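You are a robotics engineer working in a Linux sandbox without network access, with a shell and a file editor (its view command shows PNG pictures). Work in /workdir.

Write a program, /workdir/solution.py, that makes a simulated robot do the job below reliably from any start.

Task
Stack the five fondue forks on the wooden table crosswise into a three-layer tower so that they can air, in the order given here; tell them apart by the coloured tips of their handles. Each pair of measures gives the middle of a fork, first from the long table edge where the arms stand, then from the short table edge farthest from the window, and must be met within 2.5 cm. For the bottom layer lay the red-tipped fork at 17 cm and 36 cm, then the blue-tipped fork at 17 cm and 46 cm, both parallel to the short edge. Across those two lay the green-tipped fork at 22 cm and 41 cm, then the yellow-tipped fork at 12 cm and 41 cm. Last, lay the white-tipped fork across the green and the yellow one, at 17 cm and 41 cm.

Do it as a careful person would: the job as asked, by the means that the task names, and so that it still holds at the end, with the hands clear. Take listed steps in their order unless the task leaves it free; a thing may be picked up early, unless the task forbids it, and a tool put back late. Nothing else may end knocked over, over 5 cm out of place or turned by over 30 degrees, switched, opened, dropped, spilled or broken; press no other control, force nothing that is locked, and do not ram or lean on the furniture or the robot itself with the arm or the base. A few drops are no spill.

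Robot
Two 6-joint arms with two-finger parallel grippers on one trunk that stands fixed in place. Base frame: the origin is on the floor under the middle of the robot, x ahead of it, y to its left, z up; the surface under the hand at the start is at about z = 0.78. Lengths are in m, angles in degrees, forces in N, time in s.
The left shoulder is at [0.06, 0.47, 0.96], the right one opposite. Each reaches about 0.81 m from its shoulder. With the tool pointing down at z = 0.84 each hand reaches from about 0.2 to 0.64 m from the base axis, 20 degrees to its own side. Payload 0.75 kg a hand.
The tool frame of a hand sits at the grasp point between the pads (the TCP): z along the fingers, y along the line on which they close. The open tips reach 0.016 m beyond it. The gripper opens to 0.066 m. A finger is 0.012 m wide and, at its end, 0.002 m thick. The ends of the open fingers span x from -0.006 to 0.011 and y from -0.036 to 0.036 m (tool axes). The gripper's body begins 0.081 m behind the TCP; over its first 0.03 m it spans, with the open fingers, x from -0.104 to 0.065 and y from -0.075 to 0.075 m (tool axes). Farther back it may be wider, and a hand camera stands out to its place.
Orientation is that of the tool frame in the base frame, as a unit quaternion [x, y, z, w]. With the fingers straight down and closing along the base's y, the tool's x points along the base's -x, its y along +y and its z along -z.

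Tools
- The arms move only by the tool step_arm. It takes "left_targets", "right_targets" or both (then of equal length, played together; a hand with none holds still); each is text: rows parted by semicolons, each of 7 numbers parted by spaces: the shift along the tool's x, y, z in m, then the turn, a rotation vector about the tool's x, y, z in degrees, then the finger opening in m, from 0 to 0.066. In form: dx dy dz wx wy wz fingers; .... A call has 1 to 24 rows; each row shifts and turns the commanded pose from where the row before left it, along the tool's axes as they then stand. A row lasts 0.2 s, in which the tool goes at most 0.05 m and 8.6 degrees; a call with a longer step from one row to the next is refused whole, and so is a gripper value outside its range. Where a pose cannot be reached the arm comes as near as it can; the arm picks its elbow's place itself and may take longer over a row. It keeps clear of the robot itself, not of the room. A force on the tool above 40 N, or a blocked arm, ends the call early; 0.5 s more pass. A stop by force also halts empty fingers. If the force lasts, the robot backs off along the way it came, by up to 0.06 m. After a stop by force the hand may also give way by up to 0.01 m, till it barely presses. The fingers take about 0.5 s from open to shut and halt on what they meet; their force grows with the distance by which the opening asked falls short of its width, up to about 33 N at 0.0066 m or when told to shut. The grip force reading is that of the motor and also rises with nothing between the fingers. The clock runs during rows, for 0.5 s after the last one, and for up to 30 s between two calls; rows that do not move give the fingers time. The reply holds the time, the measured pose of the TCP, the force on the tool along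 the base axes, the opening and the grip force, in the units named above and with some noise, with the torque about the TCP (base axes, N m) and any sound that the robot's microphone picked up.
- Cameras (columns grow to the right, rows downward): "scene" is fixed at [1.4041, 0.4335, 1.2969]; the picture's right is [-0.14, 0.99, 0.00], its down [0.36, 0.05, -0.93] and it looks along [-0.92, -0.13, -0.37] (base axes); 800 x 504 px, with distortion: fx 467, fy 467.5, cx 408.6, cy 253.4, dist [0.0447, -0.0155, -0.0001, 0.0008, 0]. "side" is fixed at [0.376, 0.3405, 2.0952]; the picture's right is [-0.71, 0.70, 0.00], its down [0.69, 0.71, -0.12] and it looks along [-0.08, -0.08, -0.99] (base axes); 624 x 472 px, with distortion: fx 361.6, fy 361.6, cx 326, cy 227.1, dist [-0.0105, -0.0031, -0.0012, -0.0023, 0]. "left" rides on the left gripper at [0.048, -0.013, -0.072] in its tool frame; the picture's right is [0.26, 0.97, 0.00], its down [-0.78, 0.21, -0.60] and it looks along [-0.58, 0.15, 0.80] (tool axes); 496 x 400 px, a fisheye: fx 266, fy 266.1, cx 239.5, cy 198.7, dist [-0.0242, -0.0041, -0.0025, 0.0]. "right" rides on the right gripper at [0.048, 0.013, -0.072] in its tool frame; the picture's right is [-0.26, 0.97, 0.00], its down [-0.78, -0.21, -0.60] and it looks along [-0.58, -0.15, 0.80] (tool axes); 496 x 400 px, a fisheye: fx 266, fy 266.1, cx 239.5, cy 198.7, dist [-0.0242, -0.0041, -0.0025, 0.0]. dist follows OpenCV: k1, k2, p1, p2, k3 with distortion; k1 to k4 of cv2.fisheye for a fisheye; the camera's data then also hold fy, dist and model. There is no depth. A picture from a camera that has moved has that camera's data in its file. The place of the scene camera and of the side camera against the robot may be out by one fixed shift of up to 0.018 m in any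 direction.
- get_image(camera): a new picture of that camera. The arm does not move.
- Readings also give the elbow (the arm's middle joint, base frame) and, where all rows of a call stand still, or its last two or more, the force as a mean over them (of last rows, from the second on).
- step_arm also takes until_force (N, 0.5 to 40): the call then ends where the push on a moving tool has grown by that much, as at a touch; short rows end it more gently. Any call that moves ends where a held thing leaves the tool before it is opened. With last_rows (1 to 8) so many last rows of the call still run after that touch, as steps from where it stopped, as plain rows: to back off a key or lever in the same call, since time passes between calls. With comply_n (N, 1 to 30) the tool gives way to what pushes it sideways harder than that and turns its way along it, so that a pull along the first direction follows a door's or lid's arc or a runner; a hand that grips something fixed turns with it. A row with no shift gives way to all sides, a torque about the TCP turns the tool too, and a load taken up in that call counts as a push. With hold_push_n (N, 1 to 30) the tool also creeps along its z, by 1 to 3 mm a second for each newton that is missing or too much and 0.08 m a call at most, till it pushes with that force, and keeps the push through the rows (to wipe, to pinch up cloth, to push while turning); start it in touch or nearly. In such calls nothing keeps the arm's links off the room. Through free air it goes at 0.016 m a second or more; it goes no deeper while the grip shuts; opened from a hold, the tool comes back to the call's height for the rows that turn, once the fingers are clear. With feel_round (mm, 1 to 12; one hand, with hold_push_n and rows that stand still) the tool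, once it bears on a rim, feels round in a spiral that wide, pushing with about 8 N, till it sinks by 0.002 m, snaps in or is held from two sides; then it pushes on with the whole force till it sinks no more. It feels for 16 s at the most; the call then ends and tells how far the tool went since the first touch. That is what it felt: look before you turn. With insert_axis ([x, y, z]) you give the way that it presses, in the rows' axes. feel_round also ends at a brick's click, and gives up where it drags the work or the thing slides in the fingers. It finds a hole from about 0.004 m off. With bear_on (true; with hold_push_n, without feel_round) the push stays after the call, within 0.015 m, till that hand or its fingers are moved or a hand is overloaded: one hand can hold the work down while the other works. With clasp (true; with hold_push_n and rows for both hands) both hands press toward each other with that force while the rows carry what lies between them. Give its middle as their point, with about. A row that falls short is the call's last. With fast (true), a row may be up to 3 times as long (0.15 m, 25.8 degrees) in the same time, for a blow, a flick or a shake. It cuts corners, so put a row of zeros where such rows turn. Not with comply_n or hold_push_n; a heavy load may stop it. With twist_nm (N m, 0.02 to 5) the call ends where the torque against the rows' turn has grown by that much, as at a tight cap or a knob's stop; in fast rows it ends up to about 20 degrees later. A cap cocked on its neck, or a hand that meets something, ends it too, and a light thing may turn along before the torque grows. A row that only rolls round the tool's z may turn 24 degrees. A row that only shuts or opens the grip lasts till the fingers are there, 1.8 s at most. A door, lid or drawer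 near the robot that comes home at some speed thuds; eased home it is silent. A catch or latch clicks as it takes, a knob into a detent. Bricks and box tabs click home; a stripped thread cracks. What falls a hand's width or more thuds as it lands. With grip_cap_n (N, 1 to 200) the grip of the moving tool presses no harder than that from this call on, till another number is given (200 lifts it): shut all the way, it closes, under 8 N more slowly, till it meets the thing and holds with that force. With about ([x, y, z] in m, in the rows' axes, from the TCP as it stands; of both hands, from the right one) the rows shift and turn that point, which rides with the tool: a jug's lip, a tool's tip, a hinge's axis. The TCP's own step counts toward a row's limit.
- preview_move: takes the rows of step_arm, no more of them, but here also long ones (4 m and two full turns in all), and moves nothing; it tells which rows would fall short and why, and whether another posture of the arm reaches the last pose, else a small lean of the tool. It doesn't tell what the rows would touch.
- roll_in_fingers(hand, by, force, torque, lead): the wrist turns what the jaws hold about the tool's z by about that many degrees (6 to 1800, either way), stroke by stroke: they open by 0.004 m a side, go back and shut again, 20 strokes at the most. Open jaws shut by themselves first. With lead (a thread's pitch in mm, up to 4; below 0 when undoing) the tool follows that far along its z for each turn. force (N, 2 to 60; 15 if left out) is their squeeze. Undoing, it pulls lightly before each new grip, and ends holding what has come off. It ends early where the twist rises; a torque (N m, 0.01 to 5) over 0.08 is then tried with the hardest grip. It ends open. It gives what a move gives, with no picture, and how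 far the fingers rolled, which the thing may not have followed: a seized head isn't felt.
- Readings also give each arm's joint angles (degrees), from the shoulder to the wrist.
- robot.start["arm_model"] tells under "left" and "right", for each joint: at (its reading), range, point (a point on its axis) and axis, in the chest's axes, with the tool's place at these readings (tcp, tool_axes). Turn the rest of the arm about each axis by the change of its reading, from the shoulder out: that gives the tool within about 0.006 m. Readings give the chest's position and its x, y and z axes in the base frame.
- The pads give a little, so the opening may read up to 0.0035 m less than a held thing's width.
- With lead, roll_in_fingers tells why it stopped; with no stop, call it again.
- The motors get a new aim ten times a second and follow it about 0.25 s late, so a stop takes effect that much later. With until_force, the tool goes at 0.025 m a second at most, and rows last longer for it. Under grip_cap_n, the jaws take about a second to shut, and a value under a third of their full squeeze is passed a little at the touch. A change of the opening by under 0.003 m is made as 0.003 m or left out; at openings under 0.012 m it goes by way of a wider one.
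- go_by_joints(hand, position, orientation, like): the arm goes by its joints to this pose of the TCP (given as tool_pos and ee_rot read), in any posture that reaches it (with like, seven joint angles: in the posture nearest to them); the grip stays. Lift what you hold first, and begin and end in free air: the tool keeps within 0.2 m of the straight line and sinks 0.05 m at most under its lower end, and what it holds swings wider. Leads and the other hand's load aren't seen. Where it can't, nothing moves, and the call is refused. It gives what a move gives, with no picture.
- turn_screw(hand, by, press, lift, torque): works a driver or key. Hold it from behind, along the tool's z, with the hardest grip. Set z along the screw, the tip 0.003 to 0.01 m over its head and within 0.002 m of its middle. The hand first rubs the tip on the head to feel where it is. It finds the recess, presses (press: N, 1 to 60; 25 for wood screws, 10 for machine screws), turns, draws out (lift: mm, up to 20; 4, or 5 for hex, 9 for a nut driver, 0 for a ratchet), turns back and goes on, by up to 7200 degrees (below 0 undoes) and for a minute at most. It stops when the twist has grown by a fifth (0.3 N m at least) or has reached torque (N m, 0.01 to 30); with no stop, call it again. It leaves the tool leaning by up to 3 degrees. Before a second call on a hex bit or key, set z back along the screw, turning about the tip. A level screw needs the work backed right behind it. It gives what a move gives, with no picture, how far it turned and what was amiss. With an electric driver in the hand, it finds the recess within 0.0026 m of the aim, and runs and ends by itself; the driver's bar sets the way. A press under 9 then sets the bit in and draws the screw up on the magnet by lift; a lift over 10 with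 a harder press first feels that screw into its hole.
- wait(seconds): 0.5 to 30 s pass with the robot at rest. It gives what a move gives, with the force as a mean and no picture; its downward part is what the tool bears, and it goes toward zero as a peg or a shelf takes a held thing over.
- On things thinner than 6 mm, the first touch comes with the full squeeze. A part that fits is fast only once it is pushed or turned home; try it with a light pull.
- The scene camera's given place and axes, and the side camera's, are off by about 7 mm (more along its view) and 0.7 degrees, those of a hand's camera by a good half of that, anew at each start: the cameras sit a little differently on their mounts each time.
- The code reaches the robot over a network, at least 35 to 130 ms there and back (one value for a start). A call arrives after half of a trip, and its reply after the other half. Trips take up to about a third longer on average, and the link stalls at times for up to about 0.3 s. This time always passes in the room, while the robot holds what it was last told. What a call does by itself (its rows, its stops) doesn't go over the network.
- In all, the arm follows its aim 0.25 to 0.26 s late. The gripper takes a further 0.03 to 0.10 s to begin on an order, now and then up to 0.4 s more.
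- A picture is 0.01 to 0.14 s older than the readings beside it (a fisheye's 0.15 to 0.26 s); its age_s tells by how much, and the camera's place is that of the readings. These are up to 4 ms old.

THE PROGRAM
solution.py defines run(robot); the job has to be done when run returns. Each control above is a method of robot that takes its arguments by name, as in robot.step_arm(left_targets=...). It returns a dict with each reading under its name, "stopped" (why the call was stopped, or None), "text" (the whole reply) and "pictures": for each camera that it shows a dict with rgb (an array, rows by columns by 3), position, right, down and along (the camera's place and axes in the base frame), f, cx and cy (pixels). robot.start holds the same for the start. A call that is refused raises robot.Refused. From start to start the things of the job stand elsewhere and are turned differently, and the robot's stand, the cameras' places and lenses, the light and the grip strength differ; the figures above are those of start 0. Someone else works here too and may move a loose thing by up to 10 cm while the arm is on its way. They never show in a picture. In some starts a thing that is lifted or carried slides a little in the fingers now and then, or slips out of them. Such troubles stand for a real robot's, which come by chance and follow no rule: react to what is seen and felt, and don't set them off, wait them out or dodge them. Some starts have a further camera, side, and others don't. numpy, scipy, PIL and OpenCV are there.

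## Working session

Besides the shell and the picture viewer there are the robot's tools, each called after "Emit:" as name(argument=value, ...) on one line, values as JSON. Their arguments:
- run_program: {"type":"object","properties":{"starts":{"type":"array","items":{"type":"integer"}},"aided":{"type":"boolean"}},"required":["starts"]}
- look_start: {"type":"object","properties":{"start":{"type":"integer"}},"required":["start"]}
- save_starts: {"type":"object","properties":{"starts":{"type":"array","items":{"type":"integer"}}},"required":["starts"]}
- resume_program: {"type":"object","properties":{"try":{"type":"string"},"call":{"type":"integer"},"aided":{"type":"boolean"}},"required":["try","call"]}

Start 0 reads:
time_s: 0.0
left_tool_pos: [0.3267, 0.1371, 1.0079]
left_ee_rot: [0.001, 1.0, 0.005, -0.003]
left_ft_force: [-0.3, -0.3, -0.7]
left_ft_torque: [-0.04, -0.05, -0.04]
left_opening: 0.0659
left_gripper_force: 0.1
left_joint angles: [51.3, 14.1, 0.0, 81.5, 0.0, 85.2, 51.2]
left_elbow: [0.1422, 0.3679, 1.237]
right_tool_pos: [0.3616, -0.2089, 0.9773]
right_ee_rot: [-0.002, 1.0, -0.004, -0.004]
right_ft_force: [0.3, 0.0, -0.1]
right_ft_torque: [0.03, 0.01, -0.04]
right_opening: 0.0659
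right_gripper_force: 0.1
right_joint angles: [40.8, 9.7, 0.0, 93.5, 0.0, 77.5, 40.6]
right_elbow: [0.143, -0.3992, 1.2459]
chest position: [-0.0, 0.0001, 0.96]
chest axes: [[1.0, 0.0, 0.0], [0.0, 1.0, 0.0], [0.0, 0.0, 1.0]]
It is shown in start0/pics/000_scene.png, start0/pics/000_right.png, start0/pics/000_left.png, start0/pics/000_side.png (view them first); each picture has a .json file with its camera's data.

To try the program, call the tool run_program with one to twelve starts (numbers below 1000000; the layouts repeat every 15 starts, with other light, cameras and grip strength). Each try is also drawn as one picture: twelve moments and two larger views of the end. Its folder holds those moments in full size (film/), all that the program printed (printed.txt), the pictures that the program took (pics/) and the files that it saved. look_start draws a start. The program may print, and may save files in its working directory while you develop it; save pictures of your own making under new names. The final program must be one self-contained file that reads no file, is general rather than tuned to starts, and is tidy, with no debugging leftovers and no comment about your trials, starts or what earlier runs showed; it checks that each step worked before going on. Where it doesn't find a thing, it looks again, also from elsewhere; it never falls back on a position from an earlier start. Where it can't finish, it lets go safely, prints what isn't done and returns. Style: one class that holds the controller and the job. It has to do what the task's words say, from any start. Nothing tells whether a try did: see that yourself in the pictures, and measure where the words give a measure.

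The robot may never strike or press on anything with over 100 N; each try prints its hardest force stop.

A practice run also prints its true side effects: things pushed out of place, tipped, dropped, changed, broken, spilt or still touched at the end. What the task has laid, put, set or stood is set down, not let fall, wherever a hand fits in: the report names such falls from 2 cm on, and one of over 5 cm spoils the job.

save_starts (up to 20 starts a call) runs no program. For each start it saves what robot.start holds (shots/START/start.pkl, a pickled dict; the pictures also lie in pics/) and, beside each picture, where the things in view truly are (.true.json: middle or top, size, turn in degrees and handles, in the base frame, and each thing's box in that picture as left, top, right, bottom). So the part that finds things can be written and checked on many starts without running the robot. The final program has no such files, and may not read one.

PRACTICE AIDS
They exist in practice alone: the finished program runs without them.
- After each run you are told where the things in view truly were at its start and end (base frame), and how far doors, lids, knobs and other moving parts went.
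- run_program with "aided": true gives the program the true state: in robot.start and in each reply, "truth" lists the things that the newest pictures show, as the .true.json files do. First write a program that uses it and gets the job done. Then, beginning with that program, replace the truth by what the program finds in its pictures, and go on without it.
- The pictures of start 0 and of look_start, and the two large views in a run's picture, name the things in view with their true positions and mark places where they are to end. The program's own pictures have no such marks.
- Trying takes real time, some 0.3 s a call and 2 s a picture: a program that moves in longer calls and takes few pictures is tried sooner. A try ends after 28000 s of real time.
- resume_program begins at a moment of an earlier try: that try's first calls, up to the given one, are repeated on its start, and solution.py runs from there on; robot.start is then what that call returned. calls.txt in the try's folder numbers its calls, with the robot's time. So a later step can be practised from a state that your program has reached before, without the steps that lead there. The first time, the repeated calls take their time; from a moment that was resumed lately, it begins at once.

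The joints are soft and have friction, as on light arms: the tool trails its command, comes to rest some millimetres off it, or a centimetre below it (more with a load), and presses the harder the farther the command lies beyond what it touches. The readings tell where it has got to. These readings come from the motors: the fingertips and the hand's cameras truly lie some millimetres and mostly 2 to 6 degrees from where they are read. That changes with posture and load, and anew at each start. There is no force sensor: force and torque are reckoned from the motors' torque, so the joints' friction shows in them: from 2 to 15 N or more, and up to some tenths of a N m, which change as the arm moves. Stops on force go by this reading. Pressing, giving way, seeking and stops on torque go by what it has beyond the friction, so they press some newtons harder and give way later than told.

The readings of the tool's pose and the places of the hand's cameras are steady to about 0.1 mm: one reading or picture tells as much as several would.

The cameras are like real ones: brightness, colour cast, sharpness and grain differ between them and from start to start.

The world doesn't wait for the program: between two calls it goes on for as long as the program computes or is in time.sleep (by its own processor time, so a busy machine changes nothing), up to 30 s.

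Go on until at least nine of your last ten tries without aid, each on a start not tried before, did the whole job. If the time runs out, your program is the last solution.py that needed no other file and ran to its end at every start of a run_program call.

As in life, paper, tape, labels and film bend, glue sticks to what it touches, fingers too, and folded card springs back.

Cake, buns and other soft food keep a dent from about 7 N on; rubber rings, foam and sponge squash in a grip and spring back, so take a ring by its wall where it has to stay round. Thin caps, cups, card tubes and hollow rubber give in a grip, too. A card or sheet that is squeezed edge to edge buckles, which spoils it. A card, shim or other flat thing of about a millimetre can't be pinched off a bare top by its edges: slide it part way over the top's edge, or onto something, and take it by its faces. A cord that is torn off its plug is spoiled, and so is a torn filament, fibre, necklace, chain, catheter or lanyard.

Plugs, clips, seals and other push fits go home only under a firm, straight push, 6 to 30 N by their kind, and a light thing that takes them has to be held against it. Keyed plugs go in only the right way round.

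```bash
cd /workdir; ls -laR . | head -50; nproc; free -g; python3 -c "import numpy, scipy, cv2, PIL; print(numpy.__version__, scipy.__version__, cv2.__version__, PIL.__version__)"; python3 --version; for f in start0/pics/*.json; do echo $f; cat $f; echo; done
```

```text
.:
total 16
drwxr-xr-x  4 agent agent 4096 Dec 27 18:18 .
drwxr-xr-x 22 root  root  4096 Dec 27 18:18 ..
drwxr-xr-x  2 agent agent 4096 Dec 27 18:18 pics
drwxr-xr-x  3 agent agent 4096 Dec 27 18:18 start0

./pics:
total 8
drwxr-xr-x 2 agent agent 4096 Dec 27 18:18 .
drwxr-xr-x 4 agent agent 4096 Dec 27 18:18 ..

./start0:
total 12
drwxr-xr-x 3 agent agent 4096 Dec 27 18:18 .
drwxr-xr-x 4 agent agent 4096 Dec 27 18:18 ..
drwxr-xr-x 2 agent agent 4096 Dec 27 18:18 pics

./start0/pics:
total 1588
drwxr-xr-x 2 agent agent   4096 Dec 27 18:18 .
drwxr-xr-x 3 agent agent   4096 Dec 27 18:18 ..
-rw-r--r-- 1 agent agent    272 Jan  1  1970 000_left.json
-rw-r--r-- 1 agent agent 306399 Jan  1  1970 000_left.png
-rw-r--r-- 1 agent agent    275 Jan  1  1970 000_right.json
-rw-r--r-- 1 agent agent 250915 Jan  1  1970 000_right.png
-rw-r--r-- 1 agent agent    277 Jan  1  1970 000_scene.json
-rw-r--r-- 1 agent agent 499025 Jan  1  1970 000_scene.png
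-rw-r--r-- 1 agent agent    277 Jan  1  1970 000_side.json
-rw-r--r-- 1 agent agent 538953 Jan  1  1970 000_side.png
2
               total        used        free      shared  buff/cache   available
Mem:               3           0           3           0           0           3
Swap:              0           0           0
2.3.5 1.16.1 4.12.0 12.3.0
Python 3.13.15
start0/pics/000_left.json
{"position": [0.2788, 0.1243, 1.0807], "right": [-0.2545, 0.967, 0.0123], "down": [0.7799, 0.1977, 0.5939], "along": [0.5719, 0.1608, -0.8044], "f": 266.0, "cx": 239.5, "cy": 198.7, "fy": 266.1, "dist": [-0.0242, -0.0041, -0.0025, 0.0], "model": "fisheye", "age_s": 0.166}
start0/pics/000_right.json
{"position": [0.3131, -0.195, 1.0497], "right": [0.2534, 0.9673, -0.0085], "down": [0.7806, -0.1992, 0.5925], "along": [0.5714, -0.1567, -0.8055], "f": 266.0, "cx": 239.5, "cy": 198.7, "fy": 266.1, "dist": [-0.0242, -0.0041, -0.0025, 0.0], "model": "fisheye", "age_s": 0.214}
start0/pics/000_scene.json
{"position": [1.4041, 0.4335, 1.2969], "right": [-0.1435, 0.9896, 0.0], "down": [0.3627, 0.0526, -0.9304], "along": [-0.9208, -0.1335, -0.3665], "f": 467.0, "cx": 408.6, "cy": 253.4, "fy": 467.5, "dist": [0.0447, -0.0155, -0.0001, 0.0008, 0], "model": "radial", "age_s": 0.111}
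start0/pics/000_side.json
{"position": [0.376, 0.3405, 2.0952], "right": [-0.7147, 0.6994, 0.0], "down": [0.6947, 0.7099, -0.1161], "along": [-0.0812, -0.083, -0.9932], "f": 361.6, "cx": 326.0, "cy": 227.1, "fy": 361.6, "dist": [-0.0105, -0.0031, -0.0012, -0.0023, 0], "model": "radial", "age_s": 0.138}
```

View /workdir/start0/pics/000_scene.png

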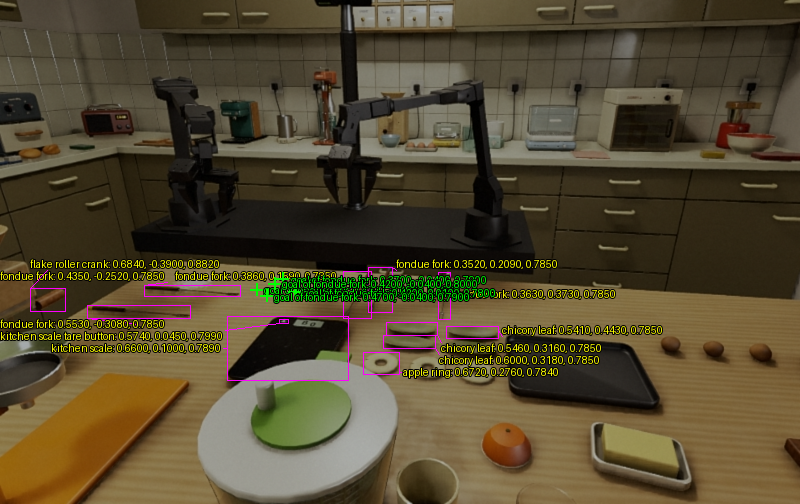

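View /workdir/start0/pics/000_side.png

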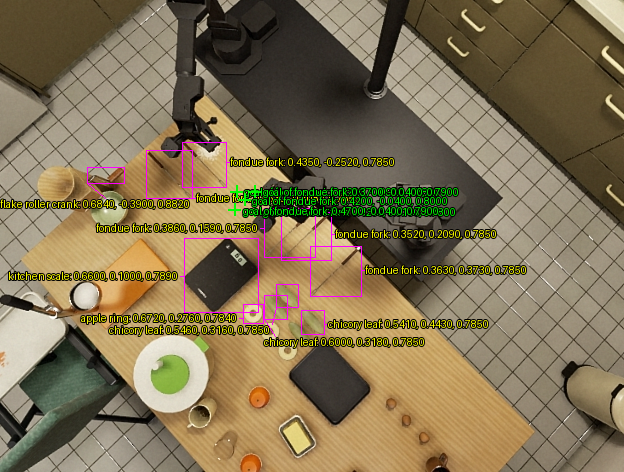

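View /workdir/start0/pics/000_left.png

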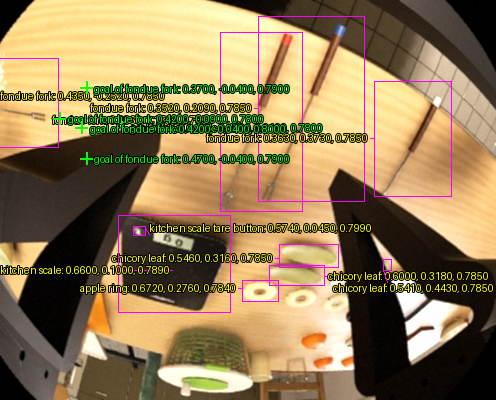

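View /workdir/start0/pics/000_right.png

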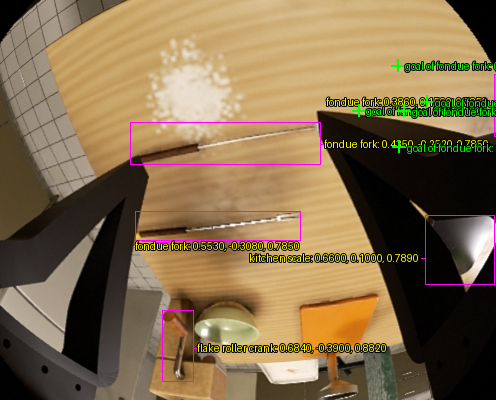

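Emit:
save_starts(starts=[0,1,2,3,4,5,6,7,8,9,10,11,12,13,14,15,16,17,18,19])

```text
shots/0: start.pkl, pics/000_scene.true.json, pics/000_right.true.json, pics/000_left.true.json, pics/000_side.true.json
shots/1: start.pkl, pics/000_scene.true.json, pics/000_right.true.json, pics/000_left.true.json, pics/000_side.true.json
shots/2: start.pkl, pics/000_scene.true.json, pics/000_right.true.json, pics/000_left.true.json, pics/000_side.true.json
shots/3: start.pkl, pics/000_scene.true.json, pics/000_right.true.json, pics/000_left.true.json, pics/000_side.true.json
shots/4: start.pkl, pics/000_scene.true.json, pics/000_right.true.json, pics/000_left.true.json, pics/000_side.true.json
shots/5: start.pkl, pics/000_scene.true.json, pics/000_right.true.json, pics/000_left.true.json, pics/000_side.true.json
shots/6: start.pkl, pics/000_scene.true.json, pics/000_right.true.json, pics/000_left.true.json, pics/000_side.true.json
shots/7: start.pkl, pics/000_scene.true.json, pics/000_right.true.json, pics/000_left.true.json, pics/000_side.true.json
shots/8: start.pkl, pics/000_scene.true.json, pics/000_right.true.json, pics/000_left.true.json, pics/000_side.true.json
shots/9: start.pkl, pics/000_scene.true.json, pics/000_right.true.json, pics/000_left.true.json, pics/000_side.true.json
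shots/10: start.pkl, pics/000_scene.true.json, pics/000_right.true.json, pics/000_left.true.json, pics/000_side.true.json
shots/11: start.pkl, pics/000_scene.true.json, pics/000_right.true.json, pics/000_left.true.json, pics/000_side.true.json
shots/12: start.pkl, pics/000_scene.true.json, pics/000_right.true.json, pics/000_left.true.json, pics/000_side.true.json
shots/13: start.pkl, pics/000_scene.true.json, pics/000_right.true.json, pics/000_left.true.json, pics/000_side.true.json
shots/14: start.pkl, pics/000_scene.true.json, pics/000_right.true.json, pics/000_left.true.json, pics/000_side.true.json
shots/15: start.pkl, pics/000_scene.true.json, pics/000_right.true.json, pics/000_left.true.json, pics/000_side.true.json
shots/16: start.pkl, pics/000_scene.true.json, pics/000_right.true.json, pics/000_left.true.json, pics/000_side.true.json
shots/17: start.pkl, pics/000_scene.true.json, pics/000_right.true.json, pics/000_left.true.json, pics/000_side.true.json
shots/18: start.pkl, pics/000_scene.true.json, pics/000_right.true.json, pics/000_left.true.json, pics/000_side.true.json
shots/19: start.pkl, pics/000_scene.true.json, pics/000_right.true.json, pics/000_left.true.json, pics/000_side.true.json
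```

```bash
cd /workdir; ls -R shots/0 shots/1; cat shots/0/pics/000_scene.true.json; echo; python3 -c "
import pickle
d=pickle.load(open('shots/0/start.pkl','rb'))
for k,v in d.items():
    if k=='pictures':
        for c,p in v.items(): print(c,{a:(b.shape if a=='rgb' else b) for a,b in p.items()})
    else: print(k,repr(v))
"
```

```text
shots/0:
pics
start.pkl

shots/0/pics:
000_left.json
000_left.png
000_left.true.json
000_right.json
000_right.png
000_right.true.json
000_scene.json
000_scene.png
000_scene.true.json
000_side.json
000_side.png
000_side.true.json

shots/1:
pics
start.pkl

shots/1/pics:
000_left.json
000_left.png
000_left.true.json
000_right.json
000_right.png
000_right.true.json
000_scene.json
000_scene.png
000_scene.true.json
000_side.json
000_side.png
000_side.true.json
{"time_s": 0.0, "things": [{"name": "fondue fork", "centre": [0.386, 0.159, 0.785], "size": [0.24, 0.011, 0.01], "yaw": 0.0, "tilt": 0, "foot_top_z": [0.78, 0.79], "box": [343, 271, 371, 318]}, {"name": "table edge", "top": [0.39, 0.4, 0.78], "size": [0.22, 1.1], "yaw": 0.0}, {"name": "fondue fork", "centre": [0.352, 0.209, 0.785], "size": [0.24, 0.011, 0.01], "yaw": 0.0, "tilt": 0, "foot_top_z": [0.78, 0.79], "box": [368, 267, 392, 312]}, {"name": "fondue fork", "centre": [0.435, -0.252, 0.785], "size": [0.24, 0.011, 0.01], "yaw": 90.0, "tilt": 0, "foot_top_z": [0.78, 0.79], "box": [144, 285, 240, 296]}, {"name": "fondue fork", "centre": [0.553, -0.308, 0.785], "size": [0.24, 0.011, 0.01], "yaw": 90.0, "tilt": 0, "foot_top_z": [0.78, 0.79], "box": [87, 305, 190, 318]}, {"name": "fondue fork", "centre": [0.363, 0.373, 0.785], "size": [0.24, 0.011, 0.01], "yaw": 0.0, "tilt": 0, "foot_top_z": [0.78, 0.79], "box": [438, 272, 450, 319]}, {"name": "kitchen scale tare button", "centre": [0.574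, 0.045, 0.799], "handles": [[0.574, 0.045, 0.801]], "moves": "slides", "axis": [0.0, 0.0, -1.0], "now": -0.0, "shut_open": [0.0, 0.002], "box": [279, 319, 288, 323]}, {"name": "chicory leaf", "centre": [0.546, 0.316, 0.785], "size": [0.108, 0.04, 0.011], "yaw": -89.0, "tilt": 0, "foot_top_z": [0.78, 0.791], "box": [386, 322, 437, 335]}, {"name": "flake roller crank", "centre": [0.684, -0.39, 0.882], "handles": [[0.673, -0.39, 0.87]], "moves": "turns", "axis": [-1.0, 0.0, 0.0], "pivot": [0.734, -0.39, 0.945], "now": -0.0, "shut_open": [0.0, 360.0], "box": [30, 288, 65, 311]}, {"name": "chicory leaf", "centre": [0.6, 0.318, 0.785], "size": [0.108, 0.04, 0.011], "yaw": -91.0, "tilt": 0, "foot_top_z": [0.78, 0.791], "box": [383, 335, 435, 348]}, {"name": "kitchen scale", "centre": [0.66, 0.1, 0.789], "size": [0.17, 0.22, 0.018], "yaw": -90.0, "tilt": 0, "foot_top_z": [0.78, 0.798], "box": [227, 316, 348, 380]}, {"name": "chicory leaf", "centre": [0.541, 0.443, 0.785], "size": [0.108, 0.04, 0.011], "yaw": -90.0, "tilt": 0, "foot_top_z": [0.78, 0.791], "box": [446, 326, 498, 338]}, {"name": "apple ring", "centre": [0.672, 0.276, 0.784], "size": [0.068, 0.065, 0.008], "yaw": -97.0, "tilt": 0, "foot_top_z": [0.78, 0.788], "box": [363, 352, 399, 374]}]}
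stopped None
text 'time_s: 0.0\nleft_tool_pos: [0.3267, 0.1371, 1.0079]\nleft_ee_rot: [0.001, 1.0, 0.005, -0.003]\nleft_ft_force: [-0.3, -0.3, -0.7]\nleft_ft_torque: [-0.04, -0.05, -0.04]\nleft_opening: 0.0659\nleft_gripper_force: 0.1\nleft_joint angles: [51.3, 14.1, 0.0, 81.5, 0.0, 85.2, 51.2]\nleft_elbow: [0.1422, 0.3679, 1.237]\nright_tool_pos: [0.3616, -0.2089, 0.9773]\nright_ee_rot: [-0.002, 1.0, -0.004, -0.004]\nright_ft_force: [0.3, 0.0, -0.1]\nright_ft_torque: [0.03, 0.01, -0.04]\nright_opening: 0.0659\nright_gripper_force: 0.1\nright_joint angles: [40.8, 9.7, 0.0, 93.5, 0.0, 77.5, 40.6]\nright_elbow: [0.143, -0.3992, 1.2459]\nchest position: [-0.0, 0.0001, 0.96]\nchest axes: [[1.0, 0.0, 0.0], [0.0, 1.0, 0.0], [0.0, 0.0, 1.0]]'
time_s 0.0
left_tool_pos [0.3267, 0.1371, 1.0079]
left_ee_rot [0.001, 1.0, 0.005, -0.003]
left_ft_force [-0.3, -0.3, -0.7]
left_ft_torque [-0.04, -0.05, -0.04]
left_opening 0.0659
left_gripper_force 0.1
left_joint angles [51.3, 14.1, 0.0, 81.5, 0.0, 85.2, 51.2]
left_elbow [0.1422, 0.3679, 1.237]
right_tool_pos [0.3616, -0.2089, 0.9773]
right_ee_rot [-0.002, 1.0, -0.004, -0.004]
right_ft_force [0.3, 0.0, -0.1]
right_ft_torque [0.03, 0.01, -0.04]
right_opening 0.0659
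right_gripper_force 0.1
right_joint angles [40.8, 9.7, 0.0, 93.5, 0.0, 77.5, 40.6]
right_elbow [0.143, -0.3992, 1.2459]
chest position [-0.0, 0.0001, 0.96]
chest axes [[1.0, 0.0, 0.0], [0.0, 1.0, 0.0], [0.0, 0.0, 1.0]]
scene {'position': array([1.4041, 0.4335, 1.2969]), 'right': array([-0.1435,  0.9896,  0.    ]), 'down': array([ 0.3627,  0.0526, -0.9304]), 'along': array([-0.9208, -0.1335, -0.3665]), 'f': 467.0, 'cx': 408.6, 'cy': 253.4, 'fy': 467.5, 'dist': array([ 0.0447, -0.0155, -0.0001,  0.0008,  0.    ]), 'model': 'radial', 'age_s': 0.111, 'rgb': (504, 800, 3)}
right {'position': array([ 0.3131, -0.195 ,  1.0497]), 'right': array([ 0.2534,  0.9673, -0.0085]), 'down': array([ 0.7806, -0.1992,  0.5925]), 'along': array([ 0.5714, -0.1567, -0.8055]), 'f': 266.0, 'cx': 239.5, 'cy': 198.7, 'fy': 266.1, 'dist': array([-0.0242, -0.0041, -0.0025,  0.    ]), 'model': 'fisheye', 'age_s': 0.214, 'rgb': (400, 496, 3)}
left {'position': array([0.2788, 0.1243, 1.0807]), 'right': array([-0.2545,  0.967 ,  0.0123]), 'down': array([0.7799, 0.1977, 0.5939]), 'along': array([ 0.5719,  0.1608, -0.8044]), 'f': 266.0, 'cx': 239.5, 'cy': 198.7, 'fy': 266.1, 'dist': array([-0.0242, -0.0041, -0.0025,  0.    ]), 'model': 'fisheye', 'age_s': 0.166, 'rgb': (400, 496, 3)}
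side {'position': array([0.376 , 0.3405, 2.0952]), 'right': array([-0.7147,  0.6994,  0.    ]), 'down': array([ 0.6947,  0.7099, -0.1161]), 'along': array([-0.0812, -0.083 , -0.9932]), 'f': 361.6, 'cx': 326.0, 'cy': 227.1, 'fy': 361.6, 'dist': array([-0.0105, -0.0031, -0.0012, -0.0023,  0.    ]), 'model': 'radial', 'age_s': 0.138, 'rgb': (472, 624, 3)}
arm_model {'left': {'at': [51.34, 14.05, 0.0, 81.48, -0.02, 85.24, 51.21], 'range': [[-175.0, 175.0], [-104.0, 70.0], [0.0, 0.0], [2.0, 178.0], [-175.0, 175.0], [-105.0, 126.0], [-175.0, 175.0]], 'point': [[0.06, 0.47, -0.048], [0.06, 0.47, 0.0], [0.06, 0.47, 0.0], [0.1416, 0.368, 0.2766], [0.2659, 0.2126, 0.2573], [0.3281, 0.1348, 0.2477], [0.3273, 0.136, 0.1429]], 'axis': [[0.0, 0.0, -1.0], [0.7809, 0.6247, 0.0], [0.0, 0.0, 0.0], [0.7809, 0.6247, 0.0], [-0.6218, 0.7773, 0.0963], [0.7809, 0.6246, 0.0004], [0.008, -0.0108, 0.9999]], 'slides': [False, False, False, False, False, False, False], 'tcp': [0.3266, 0.137, 0.0479], 'tool_axes': [[-1.0, 0.0016, 0.0073], [0.0017, 0.9999, 0.0107], [-0.0073, 0.0108, -0.9999]]}, 'right': {'at': [40.84, 9.7, 0.0, 93.52, 0.03, 77.46, 40.63], 'range': [[-175.0, 175.0], [-104.0, 70.0], [0.0, 0.0], [2.0, 178.0], [-175.0, 175.0], [-105.0, 126.0], [-175.0, 175.0]], 'point': [[0.06, -0.47, -0.0481], [0.06, -0.47, 0.0], [0.06, -0.47, 0.0], [0.1426, -0.3986, 0.2857], [0.2899, -0.2712, 0.24], [0.3636, -0.2076, 0.2171], [0.3626, -0.2083, 0.1124]], 'axis': [[0.0, 0.0, 1.0], [-0.654, 0.7565, 0.0], [0.0, 0.0, 0.0], [-0.654, 0.7565, 0.0], [0.7365, 0.6367, -0.2285], [-0.6539, 0.7566, 0.0005], [-0.0092, -0.0073, -0.9999]], 'slides': [False, False, False, False, False, False, False], 'tcp': [0.3618, -0.209, 0.0174], 'tool_axes': [[-1.0, -0.0027, 0.0084], [-0.0028, 1.0, -0.0073], [-0.0084, -0.0073, -0.9999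]]}}
```

```bash
cd /workdir; python3 -c "
import json,glob,pickle
for s in range(20):
    seen={}
    for f in sorted(glob.glob(f'shots/{s}/pics/*.true.json')):
        for t in json.load(open(f))['things']:
            k=(t['name'],tuple(t.get('centre',t.get('top'))))
            seen.setdefault(k,t)
    d=pickle.load(open(f'shots/{s}/start.pkl','rb'))
    print('==',s,list(d['pictures']),d['left_tool_pos'],d['right_tool_pos'],d['chest position'], d['arm_model']['left']['point'][1])
    for k,t in sorted(seen.items()):
        if 'fork' in k[0] or 'table' in k[0]: print('   ',k,t.get('yaw'),t.get('size'))
    print('    other:',[(k[0],k[1][:2]) for k in sorted(seen) if not('fork' in k[0] or 'table' in k[0])])
"
```

```text
== 0 ['scene', 'right', 'left', 'side'] [0.3267, 0.1371, 1.0079] [0.3616, -0.2089, 0.9773] [-0.0, 0.0001, 0.96] [0.06, 0.47, 0.0]
    ('fondue fork', (0.352, 0.209, 0.785)) 0.0 [0.24, 0.011, 0.01]
    ('fondue fork', (0.363, 0.373, 0.785)) 0.0 [0.24, 0.011, 0.01]
    ('fondue fork', (0.386, 0.159, 0.785)) 0.0 [0.24, 0.011, 0.01]
    ('fondue fork', (0.435, -0.252, 0.785)) 90.0 [0.24, 0.011, 0.01]
    ('fondue fork', (0.553, -0.308, 0.785)) 90.0 [0.24, 0.011, 0.01]
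    ('table edge', (0.39, 0.4, 0.78)) 0.0 [0.22, 1.1]
    other: [('apple ring', (0.672, 0.276)), ('chicory leaf', (0.541, 0.443)), ('chicory leaf', (0.546, 0.316)), ('chicory leaf', (0.6, 0.318)), ('flake roller crank', (0.684, -0.39)), ('kitchen scale', (0.66, 0.1)), ('kitchen scale tare button', (0.574, 0.045))]
== 1 ['scene', 'right', 'left', 'side'] [0.3415, 0.0941, 1.0082] [0.411, -0.2512, 1.0137] [0.0001, -0.0002, 0.9601] [0.06, 0.47, 0.0]
    ('fondue fork', (0.359, 0.166, 0.785)) 0.0 [0.24, 0.011, 0.01]
    ('fondue fork', (0.376, 0.069, 0.785)) 0.0 [0.24, 0.011, 0.01]
    ('fondue fork', (0.391, 0.217, 0.785)) 0.0 [0.24, 0.011, 0.01]
    ('fondue fork', (0.432, -0.391, 0.785)) 90.0 [0.24, 0.011, 0.01]
    ('fondue fork', (0.558, -0.352, 0.785)) 90.0 [0.24, 0.011, 0.01]
    ('table edge', (0.39, 0.35, 0.78)) 0.0 [0.22, 1.1]
    other: [('apple ring', (0.672, 0.226)), ('chicory leaf', (0.541, 0.393)), ('chicory leaf', (0.546, 0.266)), ('chicory leaf', (0.6, 0.268)), ('flake roller crank', (0.684, -0.44)), ('kitchen scale', (0.66, 0.05)), ('kitchen scale tare button', (0.574, -0.005)), ('muesli bowl', (0.78, -0.388))]
== 2 ['scene', 'right', 'left', 'side'] [0.3384, 0.1046, 1.0191] [0.3928, -0.2264, 0.9838] [0.0001, -0.0, 0.96] [0.06, 0.47, 0.0]
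    ('fondue fork', (0.349, 0.18, 0.785)) 0.0 [0.24, 0.011, 0.01]
    ('fondue fork', (0.387, 0.321, 0.785)) 0.0 [0.24, 0.011, 0.01]
    ('fondue fork', (0.409, 0.211, 0.785)) 0.0 [0.24, 0.011, 0.01]
    ('fondue fork', (0.434, -0.346, 0.785)) 90.0 [0.24, 0.011, 0.01]
    ('fondue fork', (0.514, -0.356, 0.785)) 90.0 [0.24, 0.011, 0.01]
    ('table edge', (0.39, 0.4, 0.78)) 0.0 [0.22, 1.1]
    other: [('apple ring', (0.672, 0.276)), ('chicory leaf', (0.546, 0.316)), ('chicory leaf', (0.6, 0.318)), ('flake roller crank', (0.684, -0.39)), ('kitchen scale', (0.66, 0.1)), ('kitchen scale tare button', (0.574, 0.045)), ('muesli bowl', (0.78, -0.338))]
== 3 ['scene', 'right', 'left', 'side'] [0.335, 0.1146, 0.9994] [0.3746, -0.1867, 1.0011] [-0.0001, 0.0001, 0.9599] [0.06, 0.47, 0.0]
    ('fondue fork', (0.354, 0.257, 0.785)) 0.0 [0.24, 0.011, 0.01]
    ('fondue fork', (0.381, 0.12, 0.785)) 0.0 [0.24, 0.011, 0.01]
    ('fondue fork', (0.389, 0.207, 0.785)) 0.0 [0.24, 0.011, 0.01]
    ('fondue fork', (0.475, -0.334, 0.785)) 90.0 [0.24, 0.011, 0.01]
    ('fondue fork', (0.531, -0.353, 0.785)) 90.0 [0.24, 0.011, 0.01]
    ('table edge', (0.39, 0.35, 0.78)) 0.0 [0.22, 1.1]
    other: [('apple ring', (0.672, 0.226)), ('apple ring', (0.672, 0.315)), ('chicory leaf', (0.541, 0.393)), ('chicory leaf', (0.546, 0.266)), ('chicory leaf', (0.6, 0.268)), ('chicory leaf', (0.602, 0.392)), ('flake roller crank', (0.684, -0.44)), ('kitchen scale', (0.66, 0.05)), ('kitchen scale tare button', (0.574, -0.005))]
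== 4 ['scene', 'right', 'left', 'side'] [0.3427, 0.0912, 1.0376] [0.3228, -0.1463, 1.0241] [0.0002, -0.0001, 0.9601] [0.06, 0.47, 0.0]
    ('fondue fork', (0.345, 0.095, 0.785)) 0.0 [0.24, 0.011, 0.01]
    ('fondue fork', (0.352, 0.224, 0.785)) 0.0 [0.24, 0.011, 0.01]
    ('fondue fork', (0.378, -0.261, 0.785)) 90.0 [0.24, 0.011, 0.01]
    ('fondue fork', (0.378, 0.261, 0.785)) 0.0 [0.24, 0.011, 0.01]
    ('fondue fork', (0.457, -0.288, 0.785)) 90.0 [0.24, 0.011, 0.01]
    ('table edge', (0.39, 0.4, 0.78)) 0.0 [0.22, 1.1]
    other: [('chicory leaf', (0.546, 0.316)), ('chicory leaf', (0.6, 0.318)), ('kitchen scale', (0.66, 0.1)), ('kitchen scale tare button', (0.574, 0.045))]
== 5 ['scene', 'right', 'left', 'side'] [0.3217, 0.1475, 1.0078] [0.3287, -0.1312, 1.042] [-0.0, 0.0002, 0.96] [0.06, 0.47, 0.0]
    ('fondue fork', (0.354, 0.26, 0.785)) 0.0 [0.24, 0.011, 0.01]
    ('fondue fork', (0.359, 0.297, 0.785)) 0.0 [0.24, 0.011, 0.01]
    ('fondue fork', (0.376, -0.314, 0.785)) 90.0 [0.24, 0.011, 0.01]
    ('fondue fork', (0.387, 0.434, 0.785)) 0.0 [0.24, 0.011, 0.01]
    ('fondue fork', (0.422, -0.279, 0.785)) 90.0 [0.24, 0.011, 0.01]
    ('table edge', (0.39, 0.45, 0.78)) 0.0 [0.22, 1.1]
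    other: [('chicory leaf', (0.546, 0.366)), ('chicory leaf', (0.6, 0.368)), ('flake roller crank', (0.684, -0.34)), ('kitchen scale', (0.66, 0.15)), ('kitchen scale tare button', (0.574, 0.095))]
== 6 ['scene', 'right', 'left', 'side'] [0.3379, 0.1067, 0.9957] [0.3778, -0.1795, 1.0044] [0.0001, 0.0, 0.9599] [0.06, 0.47, 0.0]
    ('fondue fork', (0.315, 0.36, 0.785)) 0.0 [0.24, 0.011, 0.01]
    ('fondue fork', (0.326, 0.221, 0.785)) 0.0 [0.24, 0.011, 0.01]
    ('fondue fork', (0.339, 0.194, 0.785)) 0.0 [0.24, 0.011, 0.01]
    ('fondue fork', (0.373, -0.263, 0.785)) 90.0 [0.24, 0.011, 0.01]
    ('fondue fork', (0.498, -0.267, 0.785)) 90.0 [0.24, 0.011, 0.01]
    ('table edge', (0.34, 0.4, 0.78)) 0.0 [0.22, 1.1]
    other: [('apple ring', (0.622, 0.276)), ('apple ring', (0.622, 0.365)), ('chicory leaf', (0.491, 0.443)), ('chicory leaf', (0.496, 0.316)), ('chicory leaf', (0.55, 0.318)), ('chicory leaf', (0.552, 0.442)), ('flake roller crank', (0.634, -0.39)), ('kitchen scale', (0.61, 0.1)), ('kitchen scale tare button', (0.524, 0.045)), ('muesli bowl', (0.73, -0.338))]
== 7 ['scene', 'right', 'left', 'side'] [0.3323, 0.1218, 0.9962] [0.3548, -0.2214, 1.0016] [-0.0, 0.0001, 0.96] [0.06, 0.47, 0.0]
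    ('fondue fork', (0.345, 0.318, 0.785)) 0.0 [0.24, 0.011, 0.01]
    ('fondue fork', (0.364, 0.176, 0.785)) 0.0 [0.24, 0.011, 0.01]
    ('fondue fork', (0.386, 0.268, 0.785)) 0.0 [0.24, 0.011, 0.01]
    ('fondue fork', (0.411, -0.361, 0.785)) 90.0 [0.24, 0.011, 0.01]
    ('fondue fork', (0.469, -0.349, 0.785)) 90.0 [0.24, 0.011, 0.01]
    ('table edge', (0.39, 0.4, 0.78)) 0.0 [0.22, 1.1]
    other: [('apple ring', (0.672, 0.276)), ('chicory leaf', (0.541, 0.443)), ('chicory leaf', (0.546, 0.316)), ('chicory leaf', (0.6, 0.318)), ('flake roller crank', (0.684, -0.39)), ('kitchen scale', (0.66, 0.1)), ('kitchen scale tare button', (0.574, 0.045))]
== 8 ['scene', 'right', 'left', 'side'] [0.2799, 0.0757, 1.0674] [0.3218, -0.148, 1.0453] [-0.0, 0.0001, 0.96] [0.06, 0.47, 0.0]
    ('fondue fork', (0.334, 0.108, 0.785)) 0.0 [0.24, 0.011, 0.01]
    ('fondue fork', (0.339, 0.311, 0.785)) 0.0 [0.24, 0.011, 0.01]
    ('fondue fork', (0.351, 0.223, 0.785)) 0.0 [0.24, 0.011, 0.01]
    ('fondue fork', (0.536, -0.317, 0.785)) 90.0 [0.24, 0.011, 0.01]
    ('fondue fork', (0.562, -0.35, 0.785)) 90.0 [0.24, 0.011, 0.01]
    ('table edge', (0.39, 0.4, 0.78)) 0.0 [0.22, 1.1]
    other: [('kitchen scale tare button', (0.574, 0.045))]
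== 9 ['scene', 'right', 'left', 'side'] [0.3296, 0.1303, 1.0128] [0.338, -0.1058, 1.0058] [-0.0, -0.0, 0.9599] [0.06, 0.47, 0.0]
    ('fondue fork', (0.405, 0.191, 0.785)) 0.0 [0.24, 0.011, 0.01]
    ('fondue fork', (0.433, 0.262, 0.785)) 0.0 [0.24, 0.011, 0.01]
    ('fondue fork', (0.438, 0.308, 0.785)) 0.0 [0.24, 0.011, 0.01]
    ('fondue fork', (0.495, -0.27, 0.785)) 90.0 [0.24, 0.011, 0.01]
    ('fondue fork', (0.55, -0.216, 0.785)) 90.0 [0.24, 0.011, 0.01]
    ('table edge', (0.44, 0.45, 0.78)) 0.0 [0.22, 1.1]
    other: [('chicory leaf', (0.596, 0.366)), ('kitchen scale', (0.71, 0.15)), ('kitchen scale tare button', (0.624, 0.095))]
== 10 ['scene', 'right', 'left', 'side'] [0.3314, 0.125, 1.0327] [0.3314, -0.1247, 1.0124] [0.0001, 0.0, 0.9599] [0.06, 0.47, 0.0]
    ('fondue fork', (0.391, 0.218, 0.785)) 0.0 [0.24, 0.011, 0.01]
    ('fondue fork', (0.417, 0.242, 0.785)) 0.0 [0.24, 0.011, 0.01]
    ('fondue fork', (0.424, 0.275, 0.785)) 0.0 [0.24, 0.011, 0.01]
    ('fondue fork', (0.459, -0.286, 0.785)) 90.0 [0.24, 0.011, 0.01]
    ('fondue fork', (0.549, -0.287, 0.785)) 90.0 [0.24, 0.011, 0.01]
    ('table edge', (0.39, 0.45, 0.78)) 0.0 [0.22, 1.1]
    other: [('chicory leaf', (0.546, 0.366)), ('chicory leaf', (0.6, 0.368)), ('flake roller crank', (0.684, -0.34)), ('kitchen scale', (0.66, 0.15)), ('kitchen scale tare button', (0.574, 0.095))]
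== 11 ['scene', 'right', 'left', 'side'] [0.3377, 0.1064, 0.9975] [0.3197, -0.1529, 1.0604] [0.0, -0.0001, 0.9598] [0.06, 0.47, 0.0]
    ('fondue fork', (0.387, 0.12, 0.785)) 0.0 [0.24, 0.011, 0.01]
    ('fondue fork', (0.411, 0.318, 0.785)) 0.0 [0.24, 0.011, 0.01]
    ('fondue fork', (0.437, 0.253, 0.785)) 0.0 [0.24, 0.011, 0.01]
    ('fondue fork', (0.471, -0.311, 0.785)) 90.0 [0.24, 0.011, 0.01]
    ('fondue fork', (0.623, -0.264, 0.785)) 90.0 [0.24, 0.011, 0.01]
    ('table edge', (0.44, 0.4, 0.78)) 0.0 [0.22, 1.1]
    other: [('chicory leaf', (0.596, 0.316)), ('chicory leaf', (0.65, 0.318)), ('kitchen scale', (0.71, 0.1)), ('kitchen scale tare button', (0.624, 0.045))]
== 12 ['scene', 'right', 'left', 'side'] [0.3768, 0.1811, 0.9826] [0.3336, -0.118, 1.0462] [0.0001, -0.0002, 0.96] [0.06, 0.47, 0.0]
    ('fondue fork', (0.345, 0.351, 0.785)) 0.0 [0.24, 0.011, 0.01]
    ('fondue fork', (0.347, 0.266, 0.785)) 0.0 [0.24, 0.011, 0.01]
    ('fondue fork', (0.405, 0.181, 0.785)) 0.0 [0.24, 0.011, 0.01]
    ('fondue fork', (0.508, -0.266, 0.785)) 90.0 [0.24, 0.011, 0.01]
    ('fondue fork', (0.555, -0.301, 0.785)) 90.0 [0.24, 0.011, 0.01]
    ('table edge', (0.39, 0.45, 0.78)) 0.0 [0.22, 1.1]
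    other: [('apple ring', (0.672, 0.326)), ('apple ring', (0.672, 0.415)), ('chicory leaf', (0.541, 0.493)), ('chicory leaf', (0.546, 0.366)), ('chicory leaf', (0.6, 0.368)), ('chicory leaf', (0.602, 0.492)), ('flake roller crank', (0.684, -0.34)), ('kitchen scale', (0.66, 0.15)), ('kitchen scale tare button', (0.574, 0.095))]
== 13 ['scene', 'right', 'left', 'side'] [0.379, 0.1771, 0.9833] [0.278, -0.0827, 1.05] [-0.0001, -0.0, 0.96] [0.06, 0.47, 0.0]
    ('fondue fork', (0.346, 0.318, 0.785)) 0.0 [0.24, 0.011, 0.01]
    ('fondue fork', (0.351, 0.153, 0.785)) 0.0 [0.24, 0.011, 0.01]
    ('fondue fork', (0.394, -0.193, 0.785)) 90.0 [0.24, 0.011, 0.01]
    ('fondue fork', (0.413, 0.181, 0.785)) 0.0 [0.24, 0.011, 0.01]
    ('fondue fork', (0.585, -0.25, 0.785)) 90.0 [0.24, 0.011, 0.01]
    ('table edge', (0.39, 0.45, 0.78)) 0.0 [0.22, 1.1]
    other: [('apple ring', (0.672, 0.326)), ('apple ring', (0.672, 0.415)), ('chicory leaf', (0.541, 0.493)), ('chicory leaf', (0.546, 0.366)), ('chicory leaf', (0.6, 0.368)), ('chicory leaf', (0.602, 0.492)), ('kitchen scale', (0.66, 0.15)), ('kitchen scale tare button', (0.574, 0.095))]
== 14 ['scene', 'right', 'left', 'side'] [0.2818, 0.0689, 1.0539] [0.353, -0.225, 1.0483] [-0.0001, -0.0, 0.9601] [0.06, 0.47, 0.0]
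    ('fondue fork', (0.344, 0.255, 0.785)) 0.0 [0.24, 0.011, 0.01]
    ('fondue fork', (0.356, 0.209, 0.785)) 0.0 [0.24, 0.011, 0.01]
    ('fondue fork', (0.405, 0.079, 0.785)) 0.0 [0.24, 0.011, 0.01]
    ('fondue fork', (0.438, -0.347, 0.785)) 90.0 [0.24, 0.011, 0.01]
    ('fondue fork', (0.52, -0.263, 0.785)) 90.0 [0.24, 0.011, 0.01]
    ('table edge', (0.39, 0.4, 0.78)) 0.0 [0.22, 1.1]
    other: [('chicory leaf', (0.546, 0.316)), ('flake roller crank', (0.684, -0.39)), ('kitchen scale tare button', (0.574, 0.045))]
== 15 ['scene', 'right', 'left', 'side'] [0.2791, 0.0801, 1.0606] [0.3837, -0.1646, 0.9613] [0.0001, 0.0001, 0.96] [0.06, 0.47, 0.0]
    ('fondue fork', (0.352, 0.209, 0.785)) 0.0 [0.24, 0.011, 0.01]
    ('fondue fork', (0.363, 0.373, 0.785)) 0.0 [0.24, 0.011, 0.01]
    ('fondue fork', (0.386, 0.159, 0.785)) 0.0 [0.24, 0.011, 0.01]
    ('fondue fork', (0.435, -0.252, 0.785)) 90.0 [0.24, 0.011, 0.01]
    ('fondue fork', (0.553, -0.308, 0.785)) 90.0 [0.24, 0.011, 0.01]
    ('table edge', (0.39, 0.4, 0.78)) 0.0 [0.22, 1.1]
    other: [('flake roller crank', (0.684, -0.39)), ('kitchen scale', (0.66, 0.1)), ('kitchen scale tare button', (0.574, 0.045))]
== 16 ['scene', 'right', 'left', 'side'] [0.3478, 0.0658, 0.9844] [0.439, -0.2881, 0.9634] [-0.0001, -0.0001, 0.9599] [0.06, 0.47, 0.0]
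    ('fondue fork', (0.359, 0.166, 0.785)) 0.0 [0.24, 0.011, 0.01]
    ('fondue fork', (0.376, 0.069, 0.785)) 0.0 [0.24, 0.011, 0.01]
    ('fondue fork', (0.391, 0.217, 0.785)) 0.0 [0.24, 0.011, 0.01]
    ('fondue fork', (0.432, -0.391, 0.785)) 90.0 [0.24, 0.011, 0.01]
    ('fondue fork', (0.558, -0.352, 0.785)) 90.0 [0.24, 0.011, 0.01]
    ('table edge', (0.39, 0.35, 0.78)) 0.0 [0.22, 1.1]
    other: [('apple ring', (0.672, 0.226)), ('chicory leaf', (0.541, 0.393)), ('chicory leaf', (0.546, 0.266)), ('chicory leaf', (0.6, 0.268)), ('flake roller crank', (0.684, -0.44)), ('kitchen scale', (0.66, 0.05)), ('kitchen scale tare button', (0.574, -0.005)), ('muesli bowl', (0.78, -0.388))]
== 17 ['scene', 'right', 'left', 'side'] [0.3316, 0.1249, 0.982] [0.3606, -0.2123, 1.0652] [0.0, -0.0, 0.9599] [0.06, 0.47, 0.0]
    ('fondue fork', (0.349, 0.18, 0.785)) 0.0 [0.24, 0.011, 0.01]
    ('fondue fork', (0.387, 0.321, 0.785)) 0.0 [0.24, 0.011, 0.01]
    ('fondue fork', (0.409, 0.211, 0.785)) 0.0 [0.24, 0.011, 0.01]
    ('fondue fork', (0.434, -0.346, 0.785)) 90.0 [0.24, 0.011, 0.01]
    ('fondue fork', (0.514, -0.356, 0.785)) 90.0 [0.24, 0.011, 0.01]
    ('table edge', (0.39, 0.4, 0.78)) 0.0 [0.22, 1.1]
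    other: [('apple ring', (0.672, 0.276)), ('chicory leaf', (0.541, 0.443)), ('chicory leaf', (0.546, 0.316)), ('chicory leaf', (0.6, 0.318)), ('flake roller crank', (0.684, -0.39)), ('kitchen scale', (0.66, 0.1)), ('kitchen scale tare button', (0.574, 0.045))]
== 18 ['scene', 'right', 'left', 'side'] [0.2856, 0.0497, 1.0632] [0.4201, -0.2733, 1.0434] [-0.0001, -0.0, 0.9599] [0.06, 0.47, 0.0]
    ('fondue fork', (0.354, 0.257, 0.785)) 0.0 [0.24, 0.011, 0.01]
    ('fondue fork', (0.381, 0.12, 0.785)) 0.0 [0.24, 0.011, 0.01]
    ('fondue fork', (0.389, 0.207, 0.785)) 0.0 [0.24, 0.011, 0.01]
    ('fondue fork', (0.475, -0.334, 0.785)) 90.0 [0.24, 0.011, 0.01]
    ('fondue fork', (0.531, -0.353, 0.785)) 90.0 [0.24, 0.011, 0.01]
    ('table edge', (0.39, 0.35, 0.78)) 0.0 [0.22, 1.1]
    other: [('chicory leaf', (0.546, 0.266)), ('flake roller crank', (0.684, -0.44)), ('kitchen scale tare button', (0.574, -0.005)), ('muesli bowl', (0.78, -0.388))]
== 19 ['scene', 'right', 'left', 'side'] [0.3312, 0.126, 1.0282] [0.382, -0.1708, 0.981] [-0.0001, -0.0, 0.96] [0.06, 0.47, 0.0]
    ('fondue fork', (0.345, 0.095, 0.785)) 0.0 [0.24, 0.011, 0.01]
    ('fondue fork', (0.352, 0.224, 0.785)) 0.0 [0.24, 0.011, 0.01]
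    ('fondue fork', (0.378, -0.261, 0.785)) 90.0 [0.24, 0.011, 0.01]
    ('fondue fork', (0.378, 0.261, 0.785)) 0.0 [0.24, 0.011, 0.01]
    ('fondue fork', (0.457, -0.288, 0.785)) 90.0 [0.24, 0.011, 0.01]
    ('table edge', (0.39, 0.4, 0.78)) 0.0 [0.22, 1.1]
    other: [('apple ring', (0.672, 0.276)), ('chicory leaf', (0.546, 0.316)), ('chicory leaf', (0.6, 0.318)), ('flake roller crank', (0.684, -0.39)), ('kitchen scale', (0.66, 0.1)), ('kitchen scale tare button', (0.574, 0.045))]
```

```bash
cd /workdir; mkdir -p v; python3 -c "
import cv2,numpy as np
for s in range(20):
    ims=[cv2.imread(f'shots/{s}/pics/000_{c}.png') for c in ['scene','side','right','left']]
    H=np.zeros((504+400,1424,3),np.uint8)
    H[:504,:800]=cv2.resize(ims[0],(800,504)) if ims[0].shape[:2]!=(504,800) else ims[0]
    print(s,[i.shape for i in ims])
    H[:472,800:]=cv2.resize(ims[1],(624,472))
    H[504:,:496]=cv2.resize(ims[2],(496,400)); H[504:,496:992]=cv2.resize(ims[3],(496,400))
    cv2.imwrite(f'v/m{s}.png',H)
"
```

```text
0 [(504, 800, 3), (472, 624, 3), (400, 496, 3), (400, 496, 3)]
1 [(504, 800, 3), (472, 624, 3), (400, 496, 3), (400, 496, 3)]
2 [(504, 800, 3), (472, 624, 3), (400, 496, 3), (400, 496, 3)]
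3 [(504, 800, 3), (472, 624, 3), (400, 496, 3), (400, 496, 3)]
4 [(504, 800, 3), (472, 624, 3), (400, 496, 3), (400, 496, 3)]
5 [(504, 800, 3), (472, 624, 3), (400, 496, 3), (400, 496, 3)]
6 [(504, 800, 3), (472, 624, 3), (400, 496, 3), (400, 496, 3)]
7 [(504, 800, 3), (472, 624, 3), (400, 496, 3), (400, 496, 3)]
8 [(504, 800, 3), (472, 624, 3), (400, 496, 3), (400, 496, 3)]
9 [(504, 800, 3), (472, 624, 3), (400, 496, 3), (400, 496, 3)]
10 [(504, 800, 3), (472, 624, 3), (400, 496, 3), (400, 496, 3)]
11 [(504, 800, 3), (472, 624, 3), (400, 496, 3), (400, 496, 3)]
12 [(504, 800, 3), (472, 624, 3), (400, 496, 3), (400, 496, 3)]
13 [(504, 800, 3), (472, 624, 3), (400, 496, 3), (400, 496, 3)]
14 [(504, 800, 3), (472, 624, 3), (400, 496, 3), (400, 496, 3)]
15 [(504, 800, 3), (472, 624, 3), (400, 496, 3), (400, 496, 3)]
16 [(504, 800, 3), (472, 624, 3), (400, 496, 3), (400, 496, 3)]
17 [(504, 800, 3), (472, 624, 3), (400, 496, 3), (400, 496, 3)]
18 [(504, 800, 3), (472, 624, 3), (400, 496, 3), (400, 496, 3)]
19 [(504, 800, 3), (472, 624, 3), (400, 496, 3), (400, 496, 3)]
```

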